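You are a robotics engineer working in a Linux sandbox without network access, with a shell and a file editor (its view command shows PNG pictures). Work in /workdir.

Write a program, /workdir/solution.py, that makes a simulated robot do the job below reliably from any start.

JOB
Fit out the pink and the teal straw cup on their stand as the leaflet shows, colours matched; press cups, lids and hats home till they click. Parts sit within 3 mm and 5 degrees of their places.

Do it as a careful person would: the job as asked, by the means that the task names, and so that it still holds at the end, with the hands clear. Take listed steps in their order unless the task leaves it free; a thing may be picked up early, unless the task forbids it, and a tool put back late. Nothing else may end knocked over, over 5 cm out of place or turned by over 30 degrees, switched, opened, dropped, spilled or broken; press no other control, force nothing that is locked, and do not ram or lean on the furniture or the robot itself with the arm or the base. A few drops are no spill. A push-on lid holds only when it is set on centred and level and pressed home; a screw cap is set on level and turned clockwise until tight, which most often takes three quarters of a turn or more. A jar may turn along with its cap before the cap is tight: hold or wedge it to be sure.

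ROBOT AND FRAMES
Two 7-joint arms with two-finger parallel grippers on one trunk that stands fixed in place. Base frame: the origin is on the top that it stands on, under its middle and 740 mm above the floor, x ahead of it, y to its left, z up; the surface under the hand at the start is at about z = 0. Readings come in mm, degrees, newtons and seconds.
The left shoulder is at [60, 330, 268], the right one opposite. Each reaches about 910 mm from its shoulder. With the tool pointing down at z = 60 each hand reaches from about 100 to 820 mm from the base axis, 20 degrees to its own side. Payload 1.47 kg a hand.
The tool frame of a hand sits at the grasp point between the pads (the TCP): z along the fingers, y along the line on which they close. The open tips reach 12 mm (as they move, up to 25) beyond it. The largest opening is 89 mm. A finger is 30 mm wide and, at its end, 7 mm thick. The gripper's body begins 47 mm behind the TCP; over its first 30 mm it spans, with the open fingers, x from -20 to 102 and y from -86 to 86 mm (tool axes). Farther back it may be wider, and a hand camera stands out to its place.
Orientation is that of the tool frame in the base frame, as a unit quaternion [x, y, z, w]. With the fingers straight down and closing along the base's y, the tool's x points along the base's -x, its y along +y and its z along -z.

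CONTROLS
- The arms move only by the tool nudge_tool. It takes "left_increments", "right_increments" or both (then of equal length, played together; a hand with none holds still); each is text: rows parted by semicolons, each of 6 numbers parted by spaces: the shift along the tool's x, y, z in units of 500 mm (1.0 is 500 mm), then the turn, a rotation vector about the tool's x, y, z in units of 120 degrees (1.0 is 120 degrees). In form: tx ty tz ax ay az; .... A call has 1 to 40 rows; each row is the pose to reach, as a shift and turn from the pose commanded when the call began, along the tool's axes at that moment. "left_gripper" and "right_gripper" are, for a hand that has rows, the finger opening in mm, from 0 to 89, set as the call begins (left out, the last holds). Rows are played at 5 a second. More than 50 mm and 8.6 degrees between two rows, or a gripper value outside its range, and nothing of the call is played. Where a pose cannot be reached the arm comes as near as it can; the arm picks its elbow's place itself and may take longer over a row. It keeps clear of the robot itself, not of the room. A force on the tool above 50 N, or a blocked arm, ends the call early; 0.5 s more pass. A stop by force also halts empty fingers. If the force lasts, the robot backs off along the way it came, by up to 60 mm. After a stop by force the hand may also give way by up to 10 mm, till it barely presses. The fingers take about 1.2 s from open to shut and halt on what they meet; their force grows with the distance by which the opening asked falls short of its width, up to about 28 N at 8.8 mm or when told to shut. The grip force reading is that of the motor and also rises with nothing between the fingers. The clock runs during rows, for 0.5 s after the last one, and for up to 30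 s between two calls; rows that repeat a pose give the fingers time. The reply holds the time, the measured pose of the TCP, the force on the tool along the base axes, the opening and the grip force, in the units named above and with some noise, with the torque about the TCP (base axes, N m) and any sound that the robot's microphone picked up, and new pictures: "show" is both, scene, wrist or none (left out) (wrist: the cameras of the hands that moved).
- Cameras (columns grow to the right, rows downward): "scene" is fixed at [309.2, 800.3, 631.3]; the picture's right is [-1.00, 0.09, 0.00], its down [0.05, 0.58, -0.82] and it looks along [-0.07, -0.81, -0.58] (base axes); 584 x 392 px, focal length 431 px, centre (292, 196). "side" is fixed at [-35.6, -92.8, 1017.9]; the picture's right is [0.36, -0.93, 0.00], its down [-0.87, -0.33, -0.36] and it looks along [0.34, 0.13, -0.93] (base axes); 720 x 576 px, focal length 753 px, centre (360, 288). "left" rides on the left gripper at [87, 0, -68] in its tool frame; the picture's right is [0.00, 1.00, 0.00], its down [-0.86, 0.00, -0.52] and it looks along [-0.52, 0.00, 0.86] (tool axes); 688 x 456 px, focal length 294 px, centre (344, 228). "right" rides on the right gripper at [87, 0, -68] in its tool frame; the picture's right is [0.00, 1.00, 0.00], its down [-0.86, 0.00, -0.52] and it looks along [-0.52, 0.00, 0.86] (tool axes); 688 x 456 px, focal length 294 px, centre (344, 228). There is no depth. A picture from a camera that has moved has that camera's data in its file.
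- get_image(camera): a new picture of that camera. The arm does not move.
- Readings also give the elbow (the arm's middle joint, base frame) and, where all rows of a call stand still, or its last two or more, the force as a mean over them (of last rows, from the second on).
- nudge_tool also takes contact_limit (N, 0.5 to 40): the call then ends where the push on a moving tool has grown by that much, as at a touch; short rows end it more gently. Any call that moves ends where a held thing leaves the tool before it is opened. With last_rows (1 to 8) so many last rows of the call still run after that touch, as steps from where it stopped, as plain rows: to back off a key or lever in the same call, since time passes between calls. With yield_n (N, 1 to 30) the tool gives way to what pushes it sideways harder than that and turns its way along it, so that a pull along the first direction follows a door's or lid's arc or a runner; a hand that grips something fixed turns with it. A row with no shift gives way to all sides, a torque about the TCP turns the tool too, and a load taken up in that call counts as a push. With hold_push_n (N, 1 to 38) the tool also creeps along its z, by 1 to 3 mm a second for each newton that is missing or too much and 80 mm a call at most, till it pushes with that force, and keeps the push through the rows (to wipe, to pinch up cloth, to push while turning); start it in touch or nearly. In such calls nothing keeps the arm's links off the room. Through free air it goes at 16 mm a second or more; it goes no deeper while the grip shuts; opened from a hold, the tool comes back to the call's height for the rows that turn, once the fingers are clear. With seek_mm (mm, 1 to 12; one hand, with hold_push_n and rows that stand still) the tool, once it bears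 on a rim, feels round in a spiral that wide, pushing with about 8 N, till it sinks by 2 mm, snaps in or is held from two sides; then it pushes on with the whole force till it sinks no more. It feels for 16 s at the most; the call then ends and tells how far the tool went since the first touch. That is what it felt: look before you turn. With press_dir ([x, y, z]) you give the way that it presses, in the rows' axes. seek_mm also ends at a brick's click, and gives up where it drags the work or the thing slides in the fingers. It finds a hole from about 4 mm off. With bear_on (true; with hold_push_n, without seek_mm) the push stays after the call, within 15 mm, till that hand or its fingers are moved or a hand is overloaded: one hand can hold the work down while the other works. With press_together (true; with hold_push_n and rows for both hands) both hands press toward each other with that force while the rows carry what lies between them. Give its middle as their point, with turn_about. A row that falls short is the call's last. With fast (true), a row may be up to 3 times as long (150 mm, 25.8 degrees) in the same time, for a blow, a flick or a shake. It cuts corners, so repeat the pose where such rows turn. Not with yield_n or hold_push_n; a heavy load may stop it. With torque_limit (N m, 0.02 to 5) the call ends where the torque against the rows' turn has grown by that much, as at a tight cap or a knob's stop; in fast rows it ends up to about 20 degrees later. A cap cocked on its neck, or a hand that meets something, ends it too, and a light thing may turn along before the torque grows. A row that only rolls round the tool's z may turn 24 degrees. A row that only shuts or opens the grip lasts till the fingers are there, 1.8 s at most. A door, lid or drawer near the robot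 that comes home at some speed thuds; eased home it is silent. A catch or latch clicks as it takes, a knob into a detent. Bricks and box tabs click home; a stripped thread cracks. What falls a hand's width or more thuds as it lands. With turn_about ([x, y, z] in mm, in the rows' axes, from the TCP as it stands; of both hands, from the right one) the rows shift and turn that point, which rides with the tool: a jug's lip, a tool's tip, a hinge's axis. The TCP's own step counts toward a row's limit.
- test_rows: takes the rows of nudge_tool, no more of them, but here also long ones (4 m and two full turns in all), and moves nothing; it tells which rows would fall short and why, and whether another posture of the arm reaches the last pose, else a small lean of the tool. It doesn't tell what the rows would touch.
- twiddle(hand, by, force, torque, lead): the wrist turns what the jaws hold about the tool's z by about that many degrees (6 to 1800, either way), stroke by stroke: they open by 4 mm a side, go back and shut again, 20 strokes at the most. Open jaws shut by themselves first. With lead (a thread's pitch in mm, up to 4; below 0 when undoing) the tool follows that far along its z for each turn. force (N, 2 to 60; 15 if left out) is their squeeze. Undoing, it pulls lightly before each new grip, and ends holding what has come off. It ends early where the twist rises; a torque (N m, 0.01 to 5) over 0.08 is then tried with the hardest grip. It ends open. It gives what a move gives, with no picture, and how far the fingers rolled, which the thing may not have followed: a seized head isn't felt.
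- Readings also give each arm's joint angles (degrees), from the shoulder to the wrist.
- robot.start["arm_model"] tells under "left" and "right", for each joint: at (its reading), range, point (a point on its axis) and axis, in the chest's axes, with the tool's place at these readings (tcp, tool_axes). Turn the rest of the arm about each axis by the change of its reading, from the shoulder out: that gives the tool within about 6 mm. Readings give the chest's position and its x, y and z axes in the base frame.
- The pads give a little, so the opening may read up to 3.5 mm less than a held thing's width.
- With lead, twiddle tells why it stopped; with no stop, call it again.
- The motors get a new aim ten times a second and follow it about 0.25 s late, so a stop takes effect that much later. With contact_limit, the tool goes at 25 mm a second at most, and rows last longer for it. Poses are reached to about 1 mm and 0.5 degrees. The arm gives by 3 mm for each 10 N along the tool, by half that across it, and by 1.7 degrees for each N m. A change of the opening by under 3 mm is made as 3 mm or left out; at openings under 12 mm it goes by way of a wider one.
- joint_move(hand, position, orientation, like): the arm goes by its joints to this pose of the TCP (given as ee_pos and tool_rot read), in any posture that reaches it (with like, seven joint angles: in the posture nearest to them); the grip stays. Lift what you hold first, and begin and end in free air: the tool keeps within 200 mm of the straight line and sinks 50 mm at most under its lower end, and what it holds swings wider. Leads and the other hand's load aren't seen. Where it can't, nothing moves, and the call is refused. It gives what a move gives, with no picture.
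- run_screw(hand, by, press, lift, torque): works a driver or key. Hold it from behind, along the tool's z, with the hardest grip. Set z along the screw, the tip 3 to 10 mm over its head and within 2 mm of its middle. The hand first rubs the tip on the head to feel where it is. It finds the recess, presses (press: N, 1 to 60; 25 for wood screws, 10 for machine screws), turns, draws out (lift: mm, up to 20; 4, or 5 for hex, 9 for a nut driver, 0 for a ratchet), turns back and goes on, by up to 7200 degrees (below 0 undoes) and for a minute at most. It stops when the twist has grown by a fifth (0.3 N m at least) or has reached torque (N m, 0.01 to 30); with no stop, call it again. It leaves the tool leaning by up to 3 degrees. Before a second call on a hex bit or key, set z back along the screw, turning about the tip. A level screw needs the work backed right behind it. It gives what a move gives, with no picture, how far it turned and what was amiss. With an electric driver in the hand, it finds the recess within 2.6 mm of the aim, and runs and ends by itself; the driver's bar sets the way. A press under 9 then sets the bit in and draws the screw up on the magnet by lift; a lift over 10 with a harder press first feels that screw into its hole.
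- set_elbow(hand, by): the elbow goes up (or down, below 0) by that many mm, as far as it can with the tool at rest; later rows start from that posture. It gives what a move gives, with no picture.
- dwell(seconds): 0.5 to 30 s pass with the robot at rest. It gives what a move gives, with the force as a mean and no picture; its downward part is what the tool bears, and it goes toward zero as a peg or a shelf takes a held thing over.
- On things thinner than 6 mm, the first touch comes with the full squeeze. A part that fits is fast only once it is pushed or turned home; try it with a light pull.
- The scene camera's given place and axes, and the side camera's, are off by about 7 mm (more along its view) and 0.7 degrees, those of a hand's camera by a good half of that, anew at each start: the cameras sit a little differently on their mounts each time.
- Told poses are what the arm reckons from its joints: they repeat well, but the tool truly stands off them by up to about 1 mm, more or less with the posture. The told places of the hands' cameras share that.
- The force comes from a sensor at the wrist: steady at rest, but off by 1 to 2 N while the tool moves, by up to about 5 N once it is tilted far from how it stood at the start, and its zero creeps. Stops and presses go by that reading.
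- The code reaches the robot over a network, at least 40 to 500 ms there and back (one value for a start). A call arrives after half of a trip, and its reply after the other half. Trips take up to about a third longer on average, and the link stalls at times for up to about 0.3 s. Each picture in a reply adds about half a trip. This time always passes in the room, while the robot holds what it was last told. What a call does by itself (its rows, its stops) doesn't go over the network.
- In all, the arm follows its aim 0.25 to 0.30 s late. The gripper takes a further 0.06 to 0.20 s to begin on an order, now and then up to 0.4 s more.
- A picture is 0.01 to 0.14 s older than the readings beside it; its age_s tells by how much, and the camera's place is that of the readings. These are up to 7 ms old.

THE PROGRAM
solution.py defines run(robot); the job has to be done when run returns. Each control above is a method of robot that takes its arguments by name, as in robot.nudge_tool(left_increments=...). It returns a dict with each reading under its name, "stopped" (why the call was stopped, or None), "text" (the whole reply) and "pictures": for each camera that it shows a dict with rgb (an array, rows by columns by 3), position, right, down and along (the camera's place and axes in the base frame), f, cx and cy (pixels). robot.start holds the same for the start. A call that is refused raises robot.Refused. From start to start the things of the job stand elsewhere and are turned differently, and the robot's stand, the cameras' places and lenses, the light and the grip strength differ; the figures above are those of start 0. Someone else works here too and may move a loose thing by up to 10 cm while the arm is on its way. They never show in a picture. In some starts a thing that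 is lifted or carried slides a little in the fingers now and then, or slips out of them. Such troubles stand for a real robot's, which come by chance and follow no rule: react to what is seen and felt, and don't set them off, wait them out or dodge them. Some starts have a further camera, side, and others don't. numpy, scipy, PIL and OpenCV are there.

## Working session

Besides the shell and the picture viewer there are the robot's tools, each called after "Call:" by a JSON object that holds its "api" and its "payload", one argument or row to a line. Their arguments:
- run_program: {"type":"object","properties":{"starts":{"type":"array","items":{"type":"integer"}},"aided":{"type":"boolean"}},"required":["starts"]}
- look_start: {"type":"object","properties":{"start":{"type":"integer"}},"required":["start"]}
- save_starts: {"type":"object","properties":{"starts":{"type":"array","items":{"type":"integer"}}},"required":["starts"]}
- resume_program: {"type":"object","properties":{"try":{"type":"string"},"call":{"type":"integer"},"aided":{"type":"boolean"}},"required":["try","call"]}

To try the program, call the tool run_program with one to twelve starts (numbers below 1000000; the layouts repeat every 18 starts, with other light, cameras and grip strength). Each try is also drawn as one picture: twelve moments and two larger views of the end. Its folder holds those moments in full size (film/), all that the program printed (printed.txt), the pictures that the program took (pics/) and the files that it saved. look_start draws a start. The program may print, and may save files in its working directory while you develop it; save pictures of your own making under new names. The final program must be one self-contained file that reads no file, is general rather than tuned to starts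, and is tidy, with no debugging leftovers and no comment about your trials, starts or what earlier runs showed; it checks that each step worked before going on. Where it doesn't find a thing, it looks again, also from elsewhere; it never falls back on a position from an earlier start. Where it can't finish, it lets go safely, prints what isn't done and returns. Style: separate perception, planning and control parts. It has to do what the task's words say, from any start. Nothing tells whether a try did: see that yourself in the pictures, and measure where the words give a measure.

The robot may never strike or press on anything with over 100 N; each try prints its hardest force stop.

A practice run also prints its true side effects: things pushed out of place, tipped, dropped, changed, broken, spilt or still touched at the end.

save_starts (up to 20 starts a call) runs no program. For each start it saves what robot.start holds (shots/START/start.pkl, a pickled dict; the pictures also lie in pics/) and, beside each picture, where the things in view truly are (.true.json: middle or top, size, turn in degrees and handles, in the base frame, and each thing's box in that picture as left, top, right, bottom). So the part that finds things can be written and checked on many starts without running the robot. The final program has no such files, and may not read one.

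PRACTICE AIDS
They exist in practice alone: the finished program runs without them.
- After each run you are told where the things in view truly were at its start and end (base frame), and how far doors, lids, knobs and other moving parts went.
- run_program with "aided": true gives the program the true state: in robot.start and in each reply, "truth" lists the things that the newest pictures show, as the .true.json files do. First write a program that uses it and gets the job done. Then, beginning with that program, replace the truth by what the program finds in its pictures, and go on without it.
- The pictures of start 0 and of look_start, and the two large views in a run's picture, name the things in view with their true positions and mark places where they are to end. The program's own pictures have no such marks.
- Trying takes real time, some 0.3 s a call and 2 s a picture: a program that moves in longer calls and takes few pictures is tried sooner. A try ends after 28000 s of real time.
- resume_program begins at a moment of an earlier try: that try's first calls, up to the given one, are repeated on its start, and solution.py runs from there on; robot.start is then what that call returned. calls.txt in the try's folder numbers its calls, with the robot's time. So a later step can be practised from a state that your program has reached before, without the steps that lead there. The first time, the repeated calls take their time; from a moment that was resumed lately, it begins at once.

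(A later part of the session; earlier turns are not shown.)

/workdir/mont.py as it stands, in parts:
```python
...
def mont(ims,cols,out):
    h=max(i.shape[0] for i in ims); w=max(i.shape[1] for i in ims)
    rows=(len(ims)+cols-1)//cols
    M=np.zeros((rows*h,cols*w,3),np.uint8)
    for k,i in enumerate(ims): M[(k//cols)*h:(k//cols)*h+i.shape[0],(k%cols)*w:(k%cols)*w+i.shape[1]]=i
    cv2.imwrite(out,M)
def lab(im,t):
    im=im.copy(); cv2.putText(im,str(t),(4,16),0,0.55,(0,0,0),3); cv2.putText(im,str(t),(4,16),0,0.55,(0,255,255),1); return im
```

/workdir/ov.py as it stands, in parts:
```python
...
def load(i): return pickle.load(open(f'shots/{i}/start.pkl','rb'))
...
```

```bash
cd /workdir && cat src/00_head.py src/10_geometry.py src/20_parts.py
```

```text
"""Fits out the pink and the teal straw cup on their stand.

Sections: geometry, models, perception, planning, control, the job.
Lengths are in mm, forces in N, angles in radians unless a name says degrees.
A pose is a 4 x 4 matrix in the base frame.
"""
from dataclasses import dataclass, field, replace
from itertools import product

import cv2
import numpy as np
from scipy import ndimage
from scipy.sparse import csgraph
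from scipy.spatial.transform import Rotation


# =====================================================================================
# Geometry
# =====================================================================================

X, Y, Z = np.eye(3)


def unit(vectors):
    vectors = np.asarray(vectors, float)
    return vectors / np.maximum(np.linalg.norm(vectors, axis=-1, keepdims=True), 1e-12)


def pose_of(rotation=np.eye(3), position=(0, 0, 0)):
    rotation, position = np.asarray(rotation, float), np.asarray(position, float)
    pose = np.zeros(np.broadcast_shapes(rotation.shape[:-2], position.shape[:-1]) + (4, 4))
    pose[..., :3, :3], pose[..., :3, 3], pose[..., 3, 3] = rotation, position, 1
    return pose


def shift(x=0.0, y=0.0, z=0.0):
    return pose_of(position=(x, y, z))


def turn(axis, degrees):
    """The pose or poses that turn about an axis through the origin."""
    vectors = np.multiply.outer(np.radians(degrees), unit(axis))
    return pose_of(Rotation.from_rotvec(vectors).as_matrix())


def inverse(pose):
    back = np.swapaxes(pose[..., :3, :3], -1, -2)
    return pose_of(back, -(back @ pose[..., :3, 3:])[..., 0])


def apply(pose, points):
    """Points (n x 3) carried by a pose, or by each of several poses."""
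    return np.asarray(points) @ np.swapaxes(pose[..., :3, :3], -1, -2) + pose[..., None, :3, 3]


def moved(pose, offset):
    """The pose shifted along the base axes."""
    return pose_of(pose[..., :3, :3], pose[..., :3, 3] + offset)


def twisted(pose, twist):
    """The pose shifted and turned about its own origin, both along the base axes."""
    return pose_of(Rotation.from_rotvec(twist[3:]).as_matrix() @ pose[:3, :3],
                   pose[:3, 3] + twist[:3])


def twist_between(start, end):
    spin = end[..., :3, :3] @ np.swapaxes(start[..., :3, :3], -1, -2)
    return np.concatenate([end[..., :3, 3] - start[..., :3, 3],
                           Rotation.from_matrix(spin).as_rotvec()], axis=-1)


def line_between(start, end, step, step_degrees=8.0):
    """Evenly spaced poses after start, up to and including end."""
    twist = twist_between(start, end)
    count = int(max(1, np.ceil(np.linalg.norm(twist[:3]) / step),
                    np.ceil(np.degrees(np.linalg.norm(twist[3:])) / step_degrees)))
    return np.array([twisted(start, twist * k / count) for k in range(1, count + 1)])


def degrees_between(first, second):
    return np.degrees(np.arccos(np.clip(np.sum(unit(first) * unit(second), axis=-1), -1, 1)))


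def aligned(pose, axis):
    """The pose turned about its origin, the shortest way, till its z lies along axis."""
    pivot = np.cross(pose[:3, 2], axis)
    spin = unit(pivot) * np.radians(degrees_between(pose[:3, 2], axis))
    return twisted(pose, np.r_[0, 0, 0, spin])


def heading(pose):
    """The direction of a pose's x axis seen from above, in degrees."""
    return np.degrees(np.arctan2(pose[1, 0], pose[0, 0]))


def wrapped(degrees, period=360.0):
    return (degrees + period / 2) % period - period / 2


class Outline:
    """Distance to a line of corners in a plane; below zero inside a closed one."""

    def __init__(self, corners, closed=True):
        corners = np.asarray(corners, float)
        self.cell = max(0.25, np.ptp(corners, axis=0).min() / 150)
        self.low, self.high = corners.min(0) - 8, corners.max(0) + 8
        axes = [np.arange(a, b + 2 * self.cell, self.cell) for a, b in zip(self.low, self.high)]
        grid = np.stack(np.meshgrid(*axes, indexing='ij'), -1)
        self.table = np.full(grid.shape[:2], np.inf)
        inside = np.zeros(grid.shape[:2], bool)
        ends = np.roll(corners, -1, 0) if closed else corners[1:]
        for a, b in zip(corners, ends):
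            along = np.clip((grid - a) @ (b - a) / ((b - a) @ (b - a)), 0, 1)
            gap = np.linalg.norm(grid - a - along[..., None] * (b - a), axis=-1)
            self.table = np.minimum(self.table, gap)
            if closed and a[1] != b[1]:
                crossing = a[0] + (grid[..., 1] - a[1]) * (b[0] - a[0]) / (b[1] - a[1])
                spanned = (a[1] > grid[..., 1]) != (b[1] > grid[..., 1])
                inside ^= spanned & (grid[..., 0] < crossing)
        self.table[inside] *= -1

    def distance(self, u, v):
        near_u = np.clip(u, self.low[0], self.high[0])
        near_v = np.clip(v, self.low[1], self.high[1])
        index = [(near_u - self.low[0]) / self.cell, (near_v - self.low[1]) / self.cell]
        return (ndimage.map_coordinates(self.table, index, order=1)
                + np.hypot(u - near_u, v - near_v))


# Each solid gives distance(points) and a skin: a grid of vertices, whose rows are closed
# loops, with the material of each band between two rows.

class Lathe:
    """A solid of revolution about z, from (radius, height, material of the next band)."""

    def __init__(self, profile, centre=(0, 0, 0), sides=48):
        section = np.array([corner[:2] for corner in profile], float)
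        self.centre = np.array(centre, float)
        self.outline = Outline(section - [7, 0] * (section[:, :1] == 0))
        section = np.vstack([section, section[:1]])
        angles = np.linspace(0, 2 * np.pi, sides, endpoint=False)
        self.skin = self.centre + np.stack([np.outer(section[:, 0], np.cos(angles)),
                                            np.outer(section[:, 0], np.sin(angles)),
                                            np.outer(section[:, 1], np.ones(sides))], -1)
        self.materials = [corner[2] for corner in profile]

    def distance(self, points):
        x, y, z = (points - self.centre).T
        return self.outline.distance(np.hypot(x, y), z)


class Prism:
    """An anticlockwise polygon drawn out along z."""

    def __init__(self, corners, bottom, top, material):
        self.outline, self.bottom, self.top = Outline(corners), bottom, top
        corners = np.asarray(corners, float)
        middle = corners.mean(0) + 1e-3 * (corners - corners.mean(0))
        rows = [(middle, bottom), (corners, bottom), (corners, top), (middle, top)]
        self.skin = np.array([np.c_[loop, np.full(len(loop), z)] for loop, z in rows])
        self.materials = [material] * 3

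    def distance(self, points):
        side = self.outline.distance(points[:, 0], points[:, 1])
        end = np.maximum(self.bottom - points[:, 2], points[:, 2] - self.top)
        return (np.hypot(np.maximum(side, 0), np.maximum(end, 0))
                + np.minimum(np.maximum(side, end), 0))


class Rod:
    """A round rod along a line of (x, z) corners in the plane y = 0."""

    def __init__(self, corners, radius, material, sides=24):
        self.outline, self.radius = Outline(corners, closed=False), radius
        spine = np.insert(np.asarray(corners, float), 1, 0, axis=1)
        across = np.cross(Y, unit(np.gradient(spine, axis=0)))
        angles = np.linspace(0, 2 * np.pi, sides, endpoint=False)[:, None]
        self.skin = spine[:, None] + radius * (across[:, None] * np.cos(angles)
                                               + Y * np.sin(angles))
        self.materials = [material] * (len(spine) - 1)

    def distance(self, points):
        in_plane = self.outline.distance(points[:, 0], points[:, 2])
        return np.hypot(in_plane, points[:, 1]) - self.radius


def cylinder(radius, bottom, top, material, centre=(0, 0, 0)):
    corners = [(0, bottom), (radius, bottom), (radius, top), (0, top)]
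    return Lathe([(*corner, material) for corner in corners], centre)


def tube(inner, outer, bottom, top, material, centre=(0, 0, 0), sides=48):
    corners = [(inner, bottom), (outer, bottom), (outer, top), (inner, top)]
    return Lathe([(*corner, material) for corner in corners], centre, sides)


def block(x_range, y_range, z_range, material):
    (x0, x1), (y0, y1) = x_range, y_range
    return Prism([(x0, y0), (x1, y0), (x1, y1), (x0, y1)], *z_range, material)


@dataclass
class Edges:
    """Sample points on the edges of a skin, with the two faces that meet at each."""
    point: np.ndarray
    tangent: np.ndarray
    normals: np.ndarray
    inward: np.ndarray
    materials: np.ndarray


def skin_edges(solid, spacing):
    skin, materials = solid.skin, solid.materials
    following = np.roll(skin, -1, axis=1)
    centres = (skin[:-1] + skin[1:] + following[:-1] + following[1:]) / 4
    normals = np.cross(following[1:] - skin[:-1], skin[1:] - following[:-1])
    real = np.linalg.norm(normals, axis=-1) > 1e-6
    normals = unit(normals)
    bands, sides = real.shape
    closed = np.allclose(skin[0], skin[-1])
    found = []
    for band, side in product(range(bands), range(sides)):
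        face = (band, side)
        neighbours = [((band, side - 1), skin[band + 1, side])]
        if band or closed:
            neighbours.append(((band - 1, side), following[band, side]))
        for other, end in neighbours:
            start = skin[band, side]
            alike = materials[band] == materials[other[0]]
            flat = normals[face] @ normals[other] > 0.99999
            if not (real[face] and real[other]) or (flat and alike):
                continue
            count = int(np.ceil(np.linalg.norm(end - start) / spacing))
            for share in (np.arange(count) + 0.5) / max(count, 1):
                point = start + share * (end - start)
                found.append((point, end - start, (normals[face], normals[other]),
                              (centres[face] - point, centres[other] - point),
                              (materials[band], materials[other[0]])))
    return found


class Shape:
    """A rigid body made of solids."""

    def __init__(self, *solids, spacing=3.0):
        self.solids = solids
        vertices = np.vstack([solid.skin.reshape(-1, 3) for solid in solids])
        self.low, self.high = vertices.min(0), vertices.max(0)
        self.middle = (self.low + self.high) / 2
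        self.corners = np.array(list(product(*zip(self.low, self.high))))
        self.reach = np.linalg.norm(vertices - self.middle, axis=1).max()
        columns = zip(*(edge for solid in solids for edge in skin_edges(solid, spacing)))
        self.edges = Edges(*map(np.array, columns))
        self.edges.tangent = unit(self.edges.tangent)

    def distance(self, points):
        return np.min([solid.distance(points) for solid in self.solids], axis=0)

    def surface(self, spacing, materials=None):
        """Points on the surface, about one to each cube of that size."""
        points = self.edges.point
        if materials is not None:
            points = points[np.isin(self.edges.materials, materials).all(1)]
        return points[np.unique(np.floor(points / spacing), axis=0, return_index=True)[1]]


# =====================================================================================
# Models. A part's origin is the middle of its underside, its z axis points up when fitted.
# =====================================================================================

PAINT, WHITE, STEEL, GLITTER, WOOD, BLACK, PINK, TEAL = range(8)
COLOUR_NAMES = {PINK: 'pink', TEAL: 'teal'}


def painted(corners, material=PAINT):
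    return [(*corner, material) for corner in corners]


def snowflake_outline():
    half_arm = [(9.0, 1.7), (13.0, 1.7), (16.1, 5.7), (17.8, 4.4), (15.8, 1.7), (21.0, 1.7)]
    arm = [(x, -y) for x, y in half_arm] + half_arm[::-1] + [(7.97, 4.6)]
    return np.vstack([apply(turn(Z, 60 * k), np.c_[arm, np.zeros(len(arm))])[:, :2]
                      for k in range(6)])


def handle_spine(side):
    bend = [(28, 51), (36, 51.5), (44, 50), (50, 45), (53.5, 37), (54, 28), (53, 18), (50, 10),
            (45, 3)]
    return [(side * x, z) for x, z in bend]


BOOT = Shape(Lathe(painted([(0, 0), (30, 0), (30, 26), (28, 26), (27.4, 3), (0, 3)])))
CUP = Shape(Lathe(painted([(0, 0)], STEEL) + painted([(25, 0), (27, 2)], GLITTER)
                  + painted([(27, 95), (24, 97), (24, 115), (22, 115), (22, 3), (0, 3)], STEEL)))
HANDLES = Shape(tube(24.7, 29, 45, 57, PAINT),
                Rod(handle_spine(1), 4, PAINT), Rod(handle_spine(-1), 4, PAINT))
LID = Shape(Lathe(painted([(4.5, 0), (21.5, 0), (21.5, 8), (28.5, 8), (28.5, 17), (27.5, 18),
                           (6, 18), (4.5, 15)])))
STRAW = Shape(tube(3, 4, 0, 165, PAINT, sides=24))
CHARM = Shape(Prism(snowflake_outline(), 0, 8, WHITE), spacing=1.5)
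HAT = Shape(Lathe(painted([(4.3, 0), (9, 0), (9, 6.5)], WHITE)
                  + painted([(8, 6.5), (7.8, 10), (7, 14), (5.4, 17.5), (3.6, 19.6)])
                  + painted([(1.8, 20.8), (3, 22.2), (3.3, 23.7), (2.9, 25.3), (1.7, 26.6), (0, 27)], WHITE)
                  + painted([(0, 12), (4.3, 12)]), sides=32), spacing=1.5)

STAND_TOP = 15.0
SEAT_OFFSETS = {PINK: -65.0, TEAL: 65.0}
STAND = Shape(block((-120, 120), (-55, 55), (0, STAND_TOP), WHITE),
              *(tube(31, 35, STAND_TOP, 25, colour, (x, 0, 0))
                for colour, x in SEAT_OFFSETS.items()))
BOARD_TOP = 8.0
```

```bash
cd /workdir && cat src/25_robot.py src/30_world.py src/40_perception.py src/50_planning.py
```

```text
# The robot. Its hand is described in the tool frame, as spheres (x, y, z, radius).

FULL_OPENING = 89.0
CAMERA_MOUNT = pose_of(np.array([Y, unit([-0.8558, 0, -0.5173]), unit([-0.5173, 0, 0.8558])]).T,
                       (87, 0, -68))
PALM_SPHERES = np.array([
    (4, -30, -70, 24), (4, 0, -70, 24), (4, 30, -70, 24), (0, -22, -105, 33), (0, 22, -105, 33),
    (0, -12, -140, 38), (0, 12, -140, 38), (0, 0, -175, 46), (-44, 0, -102, 27),
    (52, 0, -113, 10), (68, 0, -102, 10), (90, 0, -82, 23)])
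MAST_SPHERES = np.array([(55, 0, 70, 42), (0, 0, 45, 55), (-60, 0, 70, 45)]
                        + [(10 - 0.25 * z, 0, z, 28) for z in range(120, 700, 40)]
                        + [(-100, 0, 780, 75)])


def tip_depth(opening):
    """How far the finger tips reach beyond the TCP; they swing forward as they shut."""
    return np.sqrt(55.0 ** 2 - (opening / 2 - 9.0) ** 2) - 30.0


def finger_spheres(opening):
    pad, tip = opening / 2, tip_depth(opening)
    plate = [(x, pad + 3.5, tip - back, 3.5)
             for x in (-12, -6, 0, 6, 12) for back in (3.5, 10, 17, 25, 34)]
    corners = [(x, pad + y, tip - 1, 1) for x in (-14, 14) for y in (1, 6)]
    links = [(0, pad + 8, tip - back, 7) for back in (17, 26, 35)]
    links += [(0, pad + 13, tip - 47, 14), (0, pad + 27, tip - 60, 13),
              (0, 43 + 0.39 * opening, -42 - 0.32 * opening, 13)]
    one = np.array(plate + corners + links)
    return np.vstack([one, one * [1, -1, 1, 1]])


def hand_spheres(opening):
    return np.vstack([finger_spheres(opening), PALM_SPHERES])


class Chain:
    """The kinematics of one arm. Postures are arrays of seven joint angles."""

    def __init__(self, model, chest, side):
        self.side = side
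        self.rest = np.radians(model['at'])
        self.low, self.high = np.radians(model['range']).T
        self.points = np.array(model['point']) + chest
        self.axes = unit(model['axis'])
        self.rest_tool = pose_of(Rotation.from_matrix(np.transpose(model['tool_axes'])).as_matrix(),
                                 np.add(model['tcp'], chest))
        self.cross = np.cross(np.eye(3), self.axes[:, None])
        self.owners, self.spheres = self.link_spheres()

    def link_spheres(self):
        """Spheres round the links at the rest posture, and the link that carries each."""
        _, shoulder, upper, elbow, wrist, _, flange = self.points
        outward = 1 if self.side == 'left' else -1
        across_shoulder, across_elbow, across_wrist = self.axes[1::2] * outward
        up, ahead = unit(upper - shoulder), -self.axes[4] * outward
        back = -self.rest_tool[:3, 2]
        spheres = [(0, shoulder - Z * drop, 52) for drop in (220, 160, 100, 50)]
        spheres += [(1, shoulder - across_shoulder * off, 50) for off in (0, 70)]
        spheres += [(2, shoulder + up * 70 - across_shoulder * 60, 48),
                    (2, shoulder + up * 130, 58), (3, shoulder + up * 190, 52),
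                    (3, (shoulder + up * 200 + elbow) / 2, 52)]
        spheres += [(4, elbow + across_elbow * off, 53) for off in (0, 40, 78)]
        spheres += [(4, (elbow + wrist - ahead * 270) / 2 + across_elbow * 70, 45),
                    (4, wrist - ahead * 270 + across_elbow * 40, 45),
                    (4, wrist - ahead * 240, 46), (5, wrist - ahead * 175, 46),
                    (5, wrist - ahead * 115 + across_wrist * 45, 38),
                    (5, wrist - ahead * 55 + across_wrist * 72, 38),
                    (5, wrist + across_wrist * 70, 42), (6, wrist - across_wrist * 15, 46)]
        spheres += [(6, flange + back * off, 44) for off in (55, 100, 125)]
        return (np.array([link for link, _, _ in spheres]),
                np.array([(*centre, radius) for _, centre, radius in spheres]))

    def links(self, postures):
        """How each link has moved from the rest posture: n x 8 poses."""
        change = (np.atleast_2d(postures) - self.rest)[..., None, None]
        spin = (np.eye(3) + np.sin(change) * self.cross
                + (1 - np.cos(change)) * (self.cross @ self.cross))
        joints = pose_of(spin, self.points - (spin @ self.points[..., None])[..., 0])
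        links = [np.broadcast_to(np.eye(4), joints[:, 0].shape)]
        for joint in range(7):
            links.append(links[-1] @ joints[:, joint])
        return np.stack(links, 1)

    def tool(self, postures):
        return self.links(postures)[:, 7] @ self.rest_tool

    def sphere_centres(self, links):
        carriers = links[:, self.owners]
        return (carriers[..., :3, :3] @ self.spheres[:, :3, None])[..., 0] + carriers[..., :3, 3]

    def solve(self, postures, targets, rounds, hold_swivel=False):
        """Damped least squares from the postures; also how far each misses its target."""
        postures = np.array(postures, float)
        lever = np.r_[np.ones(3), np.full(3, 250.0)]
        for step in range(rounds + 1):
            links = self.links(postures)
            tool = links[:, 7] @ self.rest_tool
            error = twist_between(tool, targets) * lever
            miss = np.linalg.norm(error, axis=1)
            if step == rounds or miss.max() < 0.02:
                return postures, miss
            axes = (links[:, :7, :3, :3] @ self.axes[..., None])[..., 0]
            points = (links[:, :7, :3, :3] @ self.points[..., None])[..., 0] + links[:, :7, :3, 3]
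            rates = np.concatenate([np.cross(axes, tool[:, None, :3, 3] - points), axes], -1) * lever
            if hold_swivel:
                rates[:, 2] = 0
            damping = (4 + 0.15 * miss[:, None, None] ** 2) * np.eye(6)
            push = np.linalg.solve(np.swapaxes(rates, 1, 2) @ rates + damping, error[..., None])
            postures += (rates @ push)[..., 0]

    def solutions(self, targets, swivels):
        """Postures for each target (targets x seeds x 7), and which of them are valid."""
        wrists = [(0, 75), (80, 60), (-80, 60), (150, 50), (0, -45)]
        seeds = np.radians([(0, -10, swivel, 120, roll, pitch, 0)
                            for swivel, (roll, pitch) in product(swivels, wrists)])
        postures = np.tile(seeds, (len(targets), 1))
        goals = np.repeat(targets, len(seeds), axis=0)
        offset = goals[:, :3, 3] - 250 * goals[:, :3, 2] - self.points[0]
        postures[:, 0] = (np.arctan2(offset[:, 1], offset[:, 0]) * self.axes[0, 2]
                          - postures[:, 2])
        tool = self.tool(postures)
        roll = np.arctan2(np.sum(goals[:, :3, 0] * tool[:, :3, 1], 1),
                          np.sum(goals[:, :3, 0] * tool[:, :3, 0], 1))
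        postures[:, 6] = roll * np.sign(self.axes[6] @ self.rest_tool[:3, 2])
        postures, miss = self.solve(postures, goals, 22, hold_swivel=True)
        postures = np.radians(wrapped(np.degrees(postures)))
        valid = (miss < 0.3) & (self.joint_room(postures) > np.radians(4))
        return postures.reshape(len(targets), -1, 7), valid.reshape(len(targets), -1)

    def joint_room(self, postures):
        return np.minimum(postures - self.low, self.high - postures).min(-1)


@dataclass(eq=False)
class Thing:
    """A rigid thing in the room. While it is held, grip is its pose in the tool frame."""
    name: str
    shape: Shape
    pose: np.ndarray
    colour: int = None
    grip: np.ndarray = None

    def distance(self, points):
        return self.shape.distance(apply(inverse(self.pose), points))

    @property
    def middle(self):
        return apply(self.pose, [self.shape.middle])[0]


FAR = 50.0


@dataclass
class World:
    """The things on the table, and the free room round them."""
    things: list = field(default_factory=list)
    right_wall: float = -485.0
    front_wall: float = 690.0
    shelf: tuple = (455.0, 650.0)

    def gaps(self, centres, radii=0.0, skip=()):
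        """From spheres to the nearest thing or wall, up to FAR."""
        flat = centres.reshape(-1, 3)
        x, y, z = flat.T
        distances = np.minimum.reduce([
            z, y - self.right_wall, self.front_wall - x,
            np.maximum(self.shelf[0] - x, self.shelf[1] - z),
            np.broadcast_to(FAR + radii, centres.shape[:-1]).ravel()])
        for thing in self.things:
            if thing in skip or thing.grip is not None:
                continue
            corners = apply(thing.pose, thing.shape.corners)
            outside = np.maximum(corners.min(0) - flat, flat - corners.max(0))
            near = np.flatnonzero((outside < np.maximum(distances, 0)[:, None]).all(1))
            if len(near):
                distances[near] = np.minimum(distances[near], thing.distance(flat[near]))
        return distances.reshape(centres.shape[:-1]) - radii


# =====================================================================================
# Perception
# =====================================================================================

@dataclass
class Lens:
    """How a hand camera truly sits, relative to its told place."""
    error: np.ndarray = field(default_factory=lambda: np.eye(4))


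class View:
    def __init__(self, picture, lens, opening):
        self.picture, self.lens, self.opening = picture, lens, opening

# =====================================================================================
# Planning
# =====================================================================================

SWIVELS = (0, 30, 60, -30)
JOINT_WEIGHTS = np.array([1.0, 1.0, 0.8, 0.8, 0.5, 0.5, 0.3])


class NoWay(Exception):
    """No safe motion was found for what was asked."""


class Planner:
    """Finds postures and routes that keep one arm, its hand and its load clear."""

    def __init__(self, world, arm, other):
        self.world, self.arm, self.other = world, arm, other
        self.random = np.random.default_rng(0)

    def hand_gaps(self, tools, opening, load=None, skip=()):
        """The least distance from the hand and its load to the things, for each tool pose."""
        spheres = hand_spheres(opening)
        spheres[-len(PALM_SPHERES):, 3] += 4
        if load is not None:
            points = apply(load.grip, load.shape.surface(6.0))
            spheres = np.vstack([spheres, np.c_[points, np.zeros(len(points))]])
            skip = (*skip, load)
        return self.world.gaps(apply(tools, spheres[:, :3]), spheres[:, 3], skip).min(-1)

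    def arm_gaps(self, postures):
        """The least distance from the arm to the things, the room and the rest of the robot."""
        chain = self.arm.chain
        links = chain.links(postures)
        centres, radii = chain.sphere_centres(links), chain.spheres[:, 3]
        free = chain.owners >= 1
        gaps = self.world.gaps(centres[:, free], radii[free]).min(1)
        hand = np.vstack([PALM_SPHERES, (0, -45, -20, 45), (0, 45, -20, 45)])
        centres = np.hstack([centres, apply(links[:, 7] @ chain.rest_tool, hand[:, :3])])
        radii = np.r_[radii, hand[:, 3]]
        owners = np.r_[chain.owners, np.full(len(hand), 7)]

        def least(moving, others, other_radii):
            apart = centres[:, moving, None] - others[..., None, :, :]
            apart = np.sqrt(np.einsum('...i,...i', apart, apart))
            return (apart - radii[moving, None] - other_radii).min((1, 2))

        fixed = np.vstack([MAST_SPHERES, self.other.spheres()])
        trunk, forearm = owners <= 3, owners == 4
        return np.min([gaps, least(owners >= 3, fixed[:, :3], fixed[:, 3]) - 10,
                       least(owners >= 6, centres[:, trunk], radii[trunk]),
                       least(owners >= 7, centres[:, forearm], radii[forearm])], axis=0)

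    def postures(self, tools, near=None):
        """The best posture for each tool pose, and its cost, infinite where there is none."""
        near = self.arm.posture if near is None else near
        options, valid = self.arm.chain.solutions(tools, SWIVELS)
        costs = np.full(valid.shape, np.inf)
        if valid.any():
            found = options[valid]
            gaps = self.arm_gaps(found)
            room = np.degrees(self.arm.chain.joint_room(found))
            straight_wrist = np.exp(-(np.degrees(found[:, 5]) / 16) ** 2)
            cost = (6 * np.exp(-gaps / 15) + 6 * np.exp(-room / 8) + 3 * straight_wrist
                    + 0.3 * np.abs(found - near) @ JOINT_WEIGHTS + 0.4 * np.abs(found[:, 4]))
            costs[valid] = np.where(gaps > 12, cost, np.inf)
        rows, best = np.arange(len(tools)), costs.argmin(1)
        return options[rows, best], costs[rows, best]

    def glide(self, posture, *tools):
        """The posture after straight tool moves through these poses, or None if unsafe."""
        chain, passed = self.arm.chain, [posture]
        for goal in tools:
            for tool in line_between(chain.tool(passed[-1])[0], goal, 25.0):
                reached, miss = chain.solve(passed[-1][None], tool[None], 6)
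                if miss[0] > 0.5 or np.abs(reached[0] - passed[-1]).max() > np.radians(22):
                    return None
                passed.append(reached[0])
        passed = np.array(passed)
        if chain.joint_room(passed).min() < np.radians(3) or self.arm_gaps(passed).min() < 6:
            return None
        return passed[-1]

    def gaps(self, postures):
        tools = self.arm.chain.tool(postures)
        return np.minimum(self.arm_gaps(postures),
                          self.hand_gaps(tools, self.arm.opening, self.arm.load))

    def route(self, goal):
        """Postures to pass through, by joint moves, from the present one to the goal."""
        chain, ends = self.arm.chain, np.array([self.arm.posture, goal])
        end_gaps = self.gaps(ends)
        nodes, needs = list(ends), list(np.minimum(end_gaps - 2, 20))
        raised = [chain.solve(ends, moved(chain.tool(ends), Z * rise), 12)[0]
                  for rise in (50, 110, 180)]
        offered = np.vstack(raised)
        blocked, free = set(), set()
        for spread in (0, 12, 22, 35):
            if spread:
                shares = self.random.uniform(-0.1, 1.1, (70, 1))
                offered = (raised[1][0] + shares * (raised[1][1] - raised[1][0])
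                           + np.radians(spread) * self.random.normal(size=(70, 7)))
            usable = (chain.joint_room(offered) > np.radians(4)) & (self.gaps(offered) > 20)
            nodes += list(offered[usable][:25])
            needs += [18.0] * (len(nodes) - len(needs))
            path = self.search(np.array(nodes), needs, blocked, free)
            if path is not None:
                return [stop for a, b in zip(path, path[1:]) for stop in self.split(a, b)]
        raise NoWay('no clear route')

    def search(self, nodes, needs, blocked, free):
        """The shortest clear path from node 0 to node 1; edges are checked when wanted."""
        lengths = np.linalg.norm((nodes[:, None] - nodes) * JOINT_WEIGHTS, axis=-1) + 0.25
        for _ in range(60):
            for a, b in blocked:
                lengths[a, b] = lengths[b, a] = np.inf
            before = csgraph.dijkstra(lengths, indices=1, return_predecessors=True)[1]
            if before[0] < 0:
                return None
            path = [0]
            while path[-1] != 1:
                path.append(before[path[-1]])
            for a, b in zip(path, path[1:]):
                if (a, b) not in free and not self.edge_clear(nodes[[a, b]], needs[a], needs[b]):
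                    blocked.add((a, b))
                    break
                free.add((a, b))
            else:
                return nodes[path]
        return None

    def edge_clear(self, ends, need_first, need_last):
        count = int(np.abs(ends[1] - ends[0]) @ (600, 600, 450, 450, 280, 280, 130) / 16) + 3
        travel = np.linspace(0, 1, count)
        needs = np.min([need_first + 0.6 * np.arange(count), np.full(count, 18.0),
                        need_last + 0.6 * np.arange(count)[::-1]], axis=0)
        postures = ends[0] + travel[:, None] * (ends[1] - ends[0])
        coarse = slice(2, None, 5)
        return ((self.gaps(postures[coarse]) >= needs[coarse]).all()
                and (self.gaps(postures) >= needs).all())

    def split(self, start, end):
        """Cuts a joint move into pieces over which the tool stays near a straight line."""
        places = self.arm.chain.tool(np.linspace(start, end, 9))[:, :3, 3]
        bulge = np.linalg.norm(places - np.linspace(places[0], places[-1], 9), axis=1).max()
        sink = min(places[0, 2], places[-1, 2]) - places[:, 2].min()
        if bulge < 120 and sink < 30:
            return [end]
        middle = (start + end) / 2
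        return self.split(start, middle) + self.split(middle, end)
```

```bash
cd /workdir && cat src/60_control.py dev_collect.py fake.py mont.py tr.py
```

```text
# =====================================================================================
# Control
# =====================================================================================

class Mishap(Exception):
    """Something did not go as planned; the step is to be looked at and tried again."""


class Arm:
    """One arm with its hand and its camera. aim is the commanded pose, pose the measured."""

    def __init__(self, robot, side):
        self.robot, self.side = robot, side
        self.chain = Chain(robot.start['arm_model'][side], robot.start['chest position'], side)
        self.lens = Lens()
        self.load = None
        self.read(robot.start)
        self.aim, self.opening = self.pose, self.width

    def read(self, reply):
        def value(name):
            return np.array(reply[f'{self.side}_{name}'], float)

        self.pose = pose_of(Rotation.from_quat(value('tool_rot')).as_matrix(), value('ee_pos'))
        self.posture = np.radians(value('joint angles'))
        self.force, self.width = value('contact_force'), float(value('gripper_width'))
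        self.reply = reply
        if 'commanded pose is now the measured one' in reply['text']:
            self.aim = self.pose
        return reply

    def spheres(self):
        """The room that this arm takes up now."""
        links = self.chain.links(self.posture)
        hand = np.vstack([PALM_SPHERES, (0, -45, -20, 45), (0, 45, -20, 45)])
        return np.vstack([np.c_[self.chain.sphere_centres(links)[0], self.chain.spheres[:, 3]],
                          np.c_[apply(self.pose, hand[:, :3]), hand[:, 3]]])

    def play(self, poses, opening=None, **options):
        """One nudge through the given tool poses."""
        steps = inverse(self.aim) @ np.array(poses)
        rows = np.c_[steps[:, :3, 3] / 500,
                     Rotation.from_matrix(steps[:, :3, :3]).as_rotvec(degrees=True) / 120]
        options[f'{self.side}_increments'] = ';'.join(
            ' '.join(f'{number:.6f}' for number in row) for row in rows)
        if opening is not None:
            options[f'{self.side}_gripper'] = self.opening = float(opening)
        reply = self.robot.nudge_tool(**options)
        self.aim = poses[-1]
        return self.read(reply)

    def glide(self, goal, step=30.0, rest=0, **options):
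        """A straight move through free air, then some rows at rest."""
        poses = list(line_between(self.aim, goal, step)) + [goal] * rest
        for first in range(0, len(poses), 40):
            if self.play(poses[first:first + 40], **options)['stopped']:
                raise Mishap(f'the {self.side} arm was stopped: {self.reply["stopped"]}')

    def swing(self, postures):
        """Joint moves through the given postures."""
        for posture in postures:
            tool = self.chain.tool(posture)[0]
            try:
                reply = self.robot.joint_move(
                    hand=self.side, position=tool[:3, 3].tolist(),
                    orientation=Rotation.from_matrix(tool[:3, :3]).as_quat().tolist(),
                    like=np.degrees(posture).tolist())
            except self.robot.Refused as refusal:
                raise Mishap(f'the {self.side} arm refused a move: {refusal}') from refusal
            self.aim = tool
            if self.read(reply)['stopped']:
                raise Mishap(f'the {self.side} arm was stopped: {reply["stopped"]}')

    def set_fingers(self, opening):
        self.play([self.aim] * 2, opening)

    def wait(self, seconds=0.5):
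        return self.read(self.robot.dwell(seconds=seconds))

    def look(self):
        """A picture from this hand's camera, which must be at rest."""
        picture = self.robot.get_image(camera=self.side)['pictures'][self.side]
        return View(picture, self.lens, self.width)


def camera_tool(eye, target, right):
    along = unit(np.subtract(target, eye)); right = unit(right - along * (right @ along))
    return pose_of(np.array([right, np.cross(along, right), along]).T, eye) @ inverse(CAMERA_MOUNT)

import pickle
def run(robot):
    arms = {s: Arm(robot, s) for s in ('left', 'right')}
    world = World([Thing('zone', Shape(block((100,700),(-600,600),(0,190),WOOD),spacing=100), np.eye(4)),
                   Thing('leaf', Shape(block((-10,300),(-450,450),(0,10),WOOD),spacing=100), shift(430,0,0)@turn(Y,-62))])
    r = arms['right']; world.right_wall = min(-485, (r.spheres()[:,1]-r.spheres()[:,3]).min()-5)
    plan = {'left': Planner(world, arms['left'], arms['right']), 'right': Planner(world, arms['right'], arms['left'])}
    log = []
    def go(s, tools, extra=0):
        q, c = plan[s].postures(np.array(tools)); c = c + extra + np.where(plan[s].hand_gaps(np.array(tools), arms[s].opening) < 15, np.inf, 0); k = c.argmin(); q = q[k:k+1]; print(s, tools[k][:3,3].round(), np.degrees(q[0]).round(), c[k])
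        if not np.isfinite(c[k]): raise NoWay('view')
        path = plan[s].route(q[0]); arms[s].swing(path); print(len(path), np.degrees(arms[s].posture-q[0]).round(1), arms[s].reply['time'])
    def shot(s):
        arms[s].wait(); o = robot.get_image(camera=s); log.append((s, arms[s].width, o['pictures'][s], o.get('truth')))
    sign = {'left': 1, 'right': -1}
    def view(s, x, y):
        rolls=np.arange(-60,61,15); go(s, [camera_tool((x, sign[s]*y, 380), (x*0.6+0.4*330, sign[s]*y, 0), turn(Z,a)[:3,1]) for a in rolls], abs(rolls)/50); shot(s)
    view('left', 380, 330); 
    view('right', 290, 20); view('right', 400, 140); view('right', 280, 220); view('right', 380, 300)
    view('left', 280, 430); view('left', 290, 220); view('left', 400, 100)
    if log[-1][3] is not None:
        T = [t for l in log for t in l[3]]; st = [t for t in T if 'stand' in t['name']][0]; c = np.array(st['centre'])
        world.things[0] = Thing('zone', Shape(block((100,700),(-600,600),(0,70),WOOD),spacing=100), np.eye(4))
        for t in log[-1][3] + log[4][3]:
            if t['name'].split()[-1] in ('cup', 'straw'):
                world.things.append(Thing('t', Shape(cylinder(35, 0, t['foot_top_z'][1], WOOD), spacing=100), shift(*t['centre'][:2], 0)))
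        for s in ('left', 'right'):
            for k, (az, el) in enumerate(((0, 62), (90, 65), (180, 80), (-90, 65), (0, 90))):
                opts = [(a, e, d) for a in (az, az+15, az-15, az+30, az-30) for e in (el, el+10) for d in (200, 230, 260)]
                tools = []
                for a, e, d in opts:
                    R = turn(Z, a)[:3, :3]; al = R @ [np.cos(np.radians(e)), 0, -np.sin(np.radians(e))]
                    tools.append(camera_tool(c - al*d, c, R[:, 1]))
                try: go(s, tools, np.array([abs(a-az)/30 + (d-200)/30 for a, e, d in opts]))
                except NoWay: continue
                if k in (3, 4): arms[s].set_fingers((55, 12)[k-3]); arms[s].wait(1.0)
                shot(s)
            if s == 'left': view('left', 380, 330)
    pickle.dump((robot.start, log), open('log.pkl', 'wb'))
import pickle,numpy as np,sys,time
from scipy.spatial.transform import Rotation as Rot
class Fake:
    """kinematic stand-in"""
    class Refused(Exception): pass
    def __init__(s,i,M):
        s.M=M; s.start=pickle.load(open(f'shots/{i}/start.pkl','rb')); s.ch={h:M.Chain(s.start['arm_model'][h],s.start['chest position'],h) for h in('left','right')}
        s.q={h:s.ch[h].rest.copy() for h in s.ch}; s.w={h:88.7 for h in s.ch}; s.n=0
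    def reply(s):
        s.n+=1; o={'text':'','stopped':None,'time':s.n}
        for h in s.ch:
            T=s.ch[h].tool(s.q[h])[0]; o[h+'_ee_pos']=T[:3,3]; o[h+'_tool_rot']=Rot.from_matrix(T[:3,:3]).as_quat(); o[h+'_joint angles']=np.degrees(s.q[h]); o[h+'_contact_force']=[0,0,0]; o[h+'_gripper_width']=s.w[h]
        return o
    def joint_move(s,hand,position,orientation,like): s.q[hand]=np.radians(like); return s.reply()
    def dwell(s,seconds): return s.reply()
    def get_image(s,camera): return {'pictures':s.start['pictures']}
    def nudge_tool(s,**k):
        for h in s.ch:
            if h+'_increments' in k:
                T=s.ch[h].tool(s.q[h])[0]
                for row in k[h+'_increments'].split(';'):
                    r=np.array(row.split(),float); G=T@s.M.pose_of(Rot.from_rotvec(r[3:]*120,degrees=True).as_matrix(),r[:3]*500)
                    s.q[h]=s.ch[h].solve(s.q[h][None],G[None],10)[0][0]
                s.w[h]=k.get(h+'_gripper',s.w[h])
        return s.reply()
if __name__=='__main__':
    import solution as M
    for i in sys.argv[1:]:
        t=time.time(); M.run(Fake(int(i),M)); print('==',i,time.time()-t)
import cv2,numpy as np,sys,glob
def mont(ims,cols,out):
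    h=max(i.shape[0] for i in ims); w=max(i.shape[1] for i in ims)
    rows=(len(ims)+cols-1)//cols
    M=np.zeros((rows*h,cols*w,3),np.uint8)
    for k,i in enumerate(ims): M[(k//cols)*h:(k//cols)*h+i.shape[0],(k%cols)*w:(k%cols)*w+i.shape[1]]=i
    cv2.imwrite(out,M)
def lab(im,t):
    im=im.copy(); cv2.putText(im,str(t),(4,16),0,0.55,(0,0,0),3); cv2.putText(im,str(t),(4,16),0,0.55,(0,255,255),1); return im
import json,glob,sys
def truth(i):
    out=[]
    for f in sorted(glob.glob(f'shots/{i}/pics/*.true.json')):
        for t in json.load(open(f))['things']:
            if not any(o['name']==t['name'] and o['centre']==t['centre'] for o in out): out.append(t)
    return sorted(out,key=lambda t:(t['name'].split()[-1],t['name']))
if __name__=='__main__':
    T={i:truth(i) for i in range(18)}
    for key in ['stand','leaflet','boot','cup','ring','lid','straw','charm','hat']:
        print('==',key)
        for i in range(18):
            print(i,' | '.join(f"{t['name'][:4]} {[int(x) for x in t['centre']]} y{int(t['yaw'])} t{t['tilt']}" for t in T[i] if t['name'].split()[-1]==key), set(tuple(t['size']) for t in T[i] if t['name'].split()[-1]==key) if i in(0,1,2) else '')
```

```bash
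cd /workdir && python3 - <<'E'
import pickle,cv2,numpy as np
from mont import *
st,log=pickle.load(open('runs/007_start22/log.pkl','rb'))
ims=[lab(cv2.cvtColor(l[2]['rgb'],cv2.COLOR_RGB2BGR),f'{k} {l[0]}') for k,l in enumerate(log)]
mont(ims[:6],2,'v/a.png'); mont(ims[6:12],2,'v/b.png')
print(len(log)); 
for t in log[3][3]: print(t)
print(log[0][2].keys())
E
ls runs runs/005_start1/pics | head -60
```

```text
19
{'name': 'white cup stand', 'centre': [286.0, 5.0, 13.0], 'size': [240.0, 110.0, 25.0], 'yaw': 104.0, 'tilt': 0, 'foot_top_z': [0.0, 25.0]}
{'name': 'pink cup boot', 'centre': [428.0, -166.0, 21.0], 'size': [60.0, 60.0, 26.0], 'yaw': -73.0, 'tilt': 0, 'foot_top_z': [8.0, 34.0]}
{'name': 'pink handle ring', 'centre': [435.0, -255.0, 21.0], 'size': [116.0, 58.0, 57.0], 'yaw': -174.0, 'tilt': 55, 'foot_top_z': [-24.0, 67.0]}
{'name': 'pink straw', 'centre': [418.0, -360.0, 91.0], 'size': [8.0, 8.0, 165.0], 'yaw': -90.0, 'tilt': 0, 'foot_top_z': [8.0, 173.0]}
{'name': 'snowflake charm', 'centre': [238.0, -270.0, 21.0], 'size': [42.0, 38.0, 8.0], 'yaw': -90.0, 'tilt': 0, 'foot_top_z': [17.0, 25.0]}
{'name': 'teal cup boot', 'centre': [244.0, 204.0, 21.0], 'size': [60.0, 60.0, 26.0], 'yaw': -90.0, 'tilt': 0, 'foot_top_z': [8.0, 34.0]}
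{'name': 'teal handle ring', 'centre': [414.0, 229.0, 40.0], 'size': [116.0, 58.0, 57.0], 'yaw': -90.0, 'tilt': 0, 'foot_top_z': [12.0, 69.0]}
{'name': 'teal straw', 'centre': [419.0, 369.0, 91.0], 'size': [8.0, 8.0, 165.0], 'yaw': -90.0, 'tilt': 0, 'foot_top_z': [8.0, 173.0]}
{'name': 'snowflake charm', 'centre': [239.0, 279.0, 21.0], 'size': [42.0, 38.0, 8.0], 'yaw': -90.0, 'tilt': 0, 'foot_top_z': [17.0, 25.0]}
{'name': 'pink glitter cup', 'centre': [333.0, -345.0, 66.0], 'size': [54.0, 54.0, 115.0], 'yaw': -90.0, 'tilt': 0, 'foot_top_z': [8.0, 123.0]}
{'name': 'pink cup lid', 'centre': [326.0, -274.0, 17.0], 'size': [57.0, 57.0, 18.0], 'yaw': -90.0, 'tilt': 0, 'foot_top_z': [8.0, 26.0]}
{'name': 'pink straw hat', 'centre': [269.0, -327.0, 15.0], 'size': [18.0, 18.0, 27.0], 'yaw': -103.0, 'tilt': 106, 'foot_top_z': [0.0, 30.0]}
{'name': 'teal glitter cup', 'centre': [358.0, 356.0, 35.0], 'size': [54.0, 54.0, 115.0], 'yaw': -108.0, 'tilt': 90, 'foot_top_z': [8.0, 62.0]}
{'name': 'teal cup lid', 'centre': [324.0, 249.0, 17.0], 'size': [57.0, 57.0, 18.0], 'yaw': -90.0, 'tilt': 0, 'foot_top_z': [8.0, 26.0]}
{'name': 'teal straw hat', 'centre': [239.0, 354.0, 22.0], 'size': [18.0, 18.0, 27.0], 'yaw': -90.0, 'tilt': 0, 'foot_top_z': [8.0, 35.0]}
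{'name': 'pink parts board', 'centre': [328.0, -270.0, 32.0], 'size': [250.0, 250.0, 63.0], 'yaw': -90.0, 'tilt': 0, 'foot_top_z': [0.0, 63.0]}
dict_keys(['position', 'right', 'down', 'along', 'f', 'cx', 'cy', 'age_s', 'rgb'])
runs:
002_start4
003_start1
004_start1
005_start1
006_start1
007_start20
007_start22
007_start33

runs/005_start1/pics:
000_left.json
000_left.png
000_right.json
000_right.png
000_scene.json
000_scene.png
000_side.json
000_side.png
004_right.json
004_right.png
008_right.json
008_right.png
012_right.json
012_right.png
016_right.json
016_right.png
019_right.json
019_right.png
023_right.json
023_right.png
027_right.json
027_right.png
031_right.json
031_right.png
035_right.json
035_right.png
039_right.json
039_right.png
043_right.json
043_right.png
046_right.json
046_right.png
050_right.json
050_right.png
054_right.json
054_right.png
058_right.json
058_right.png
```

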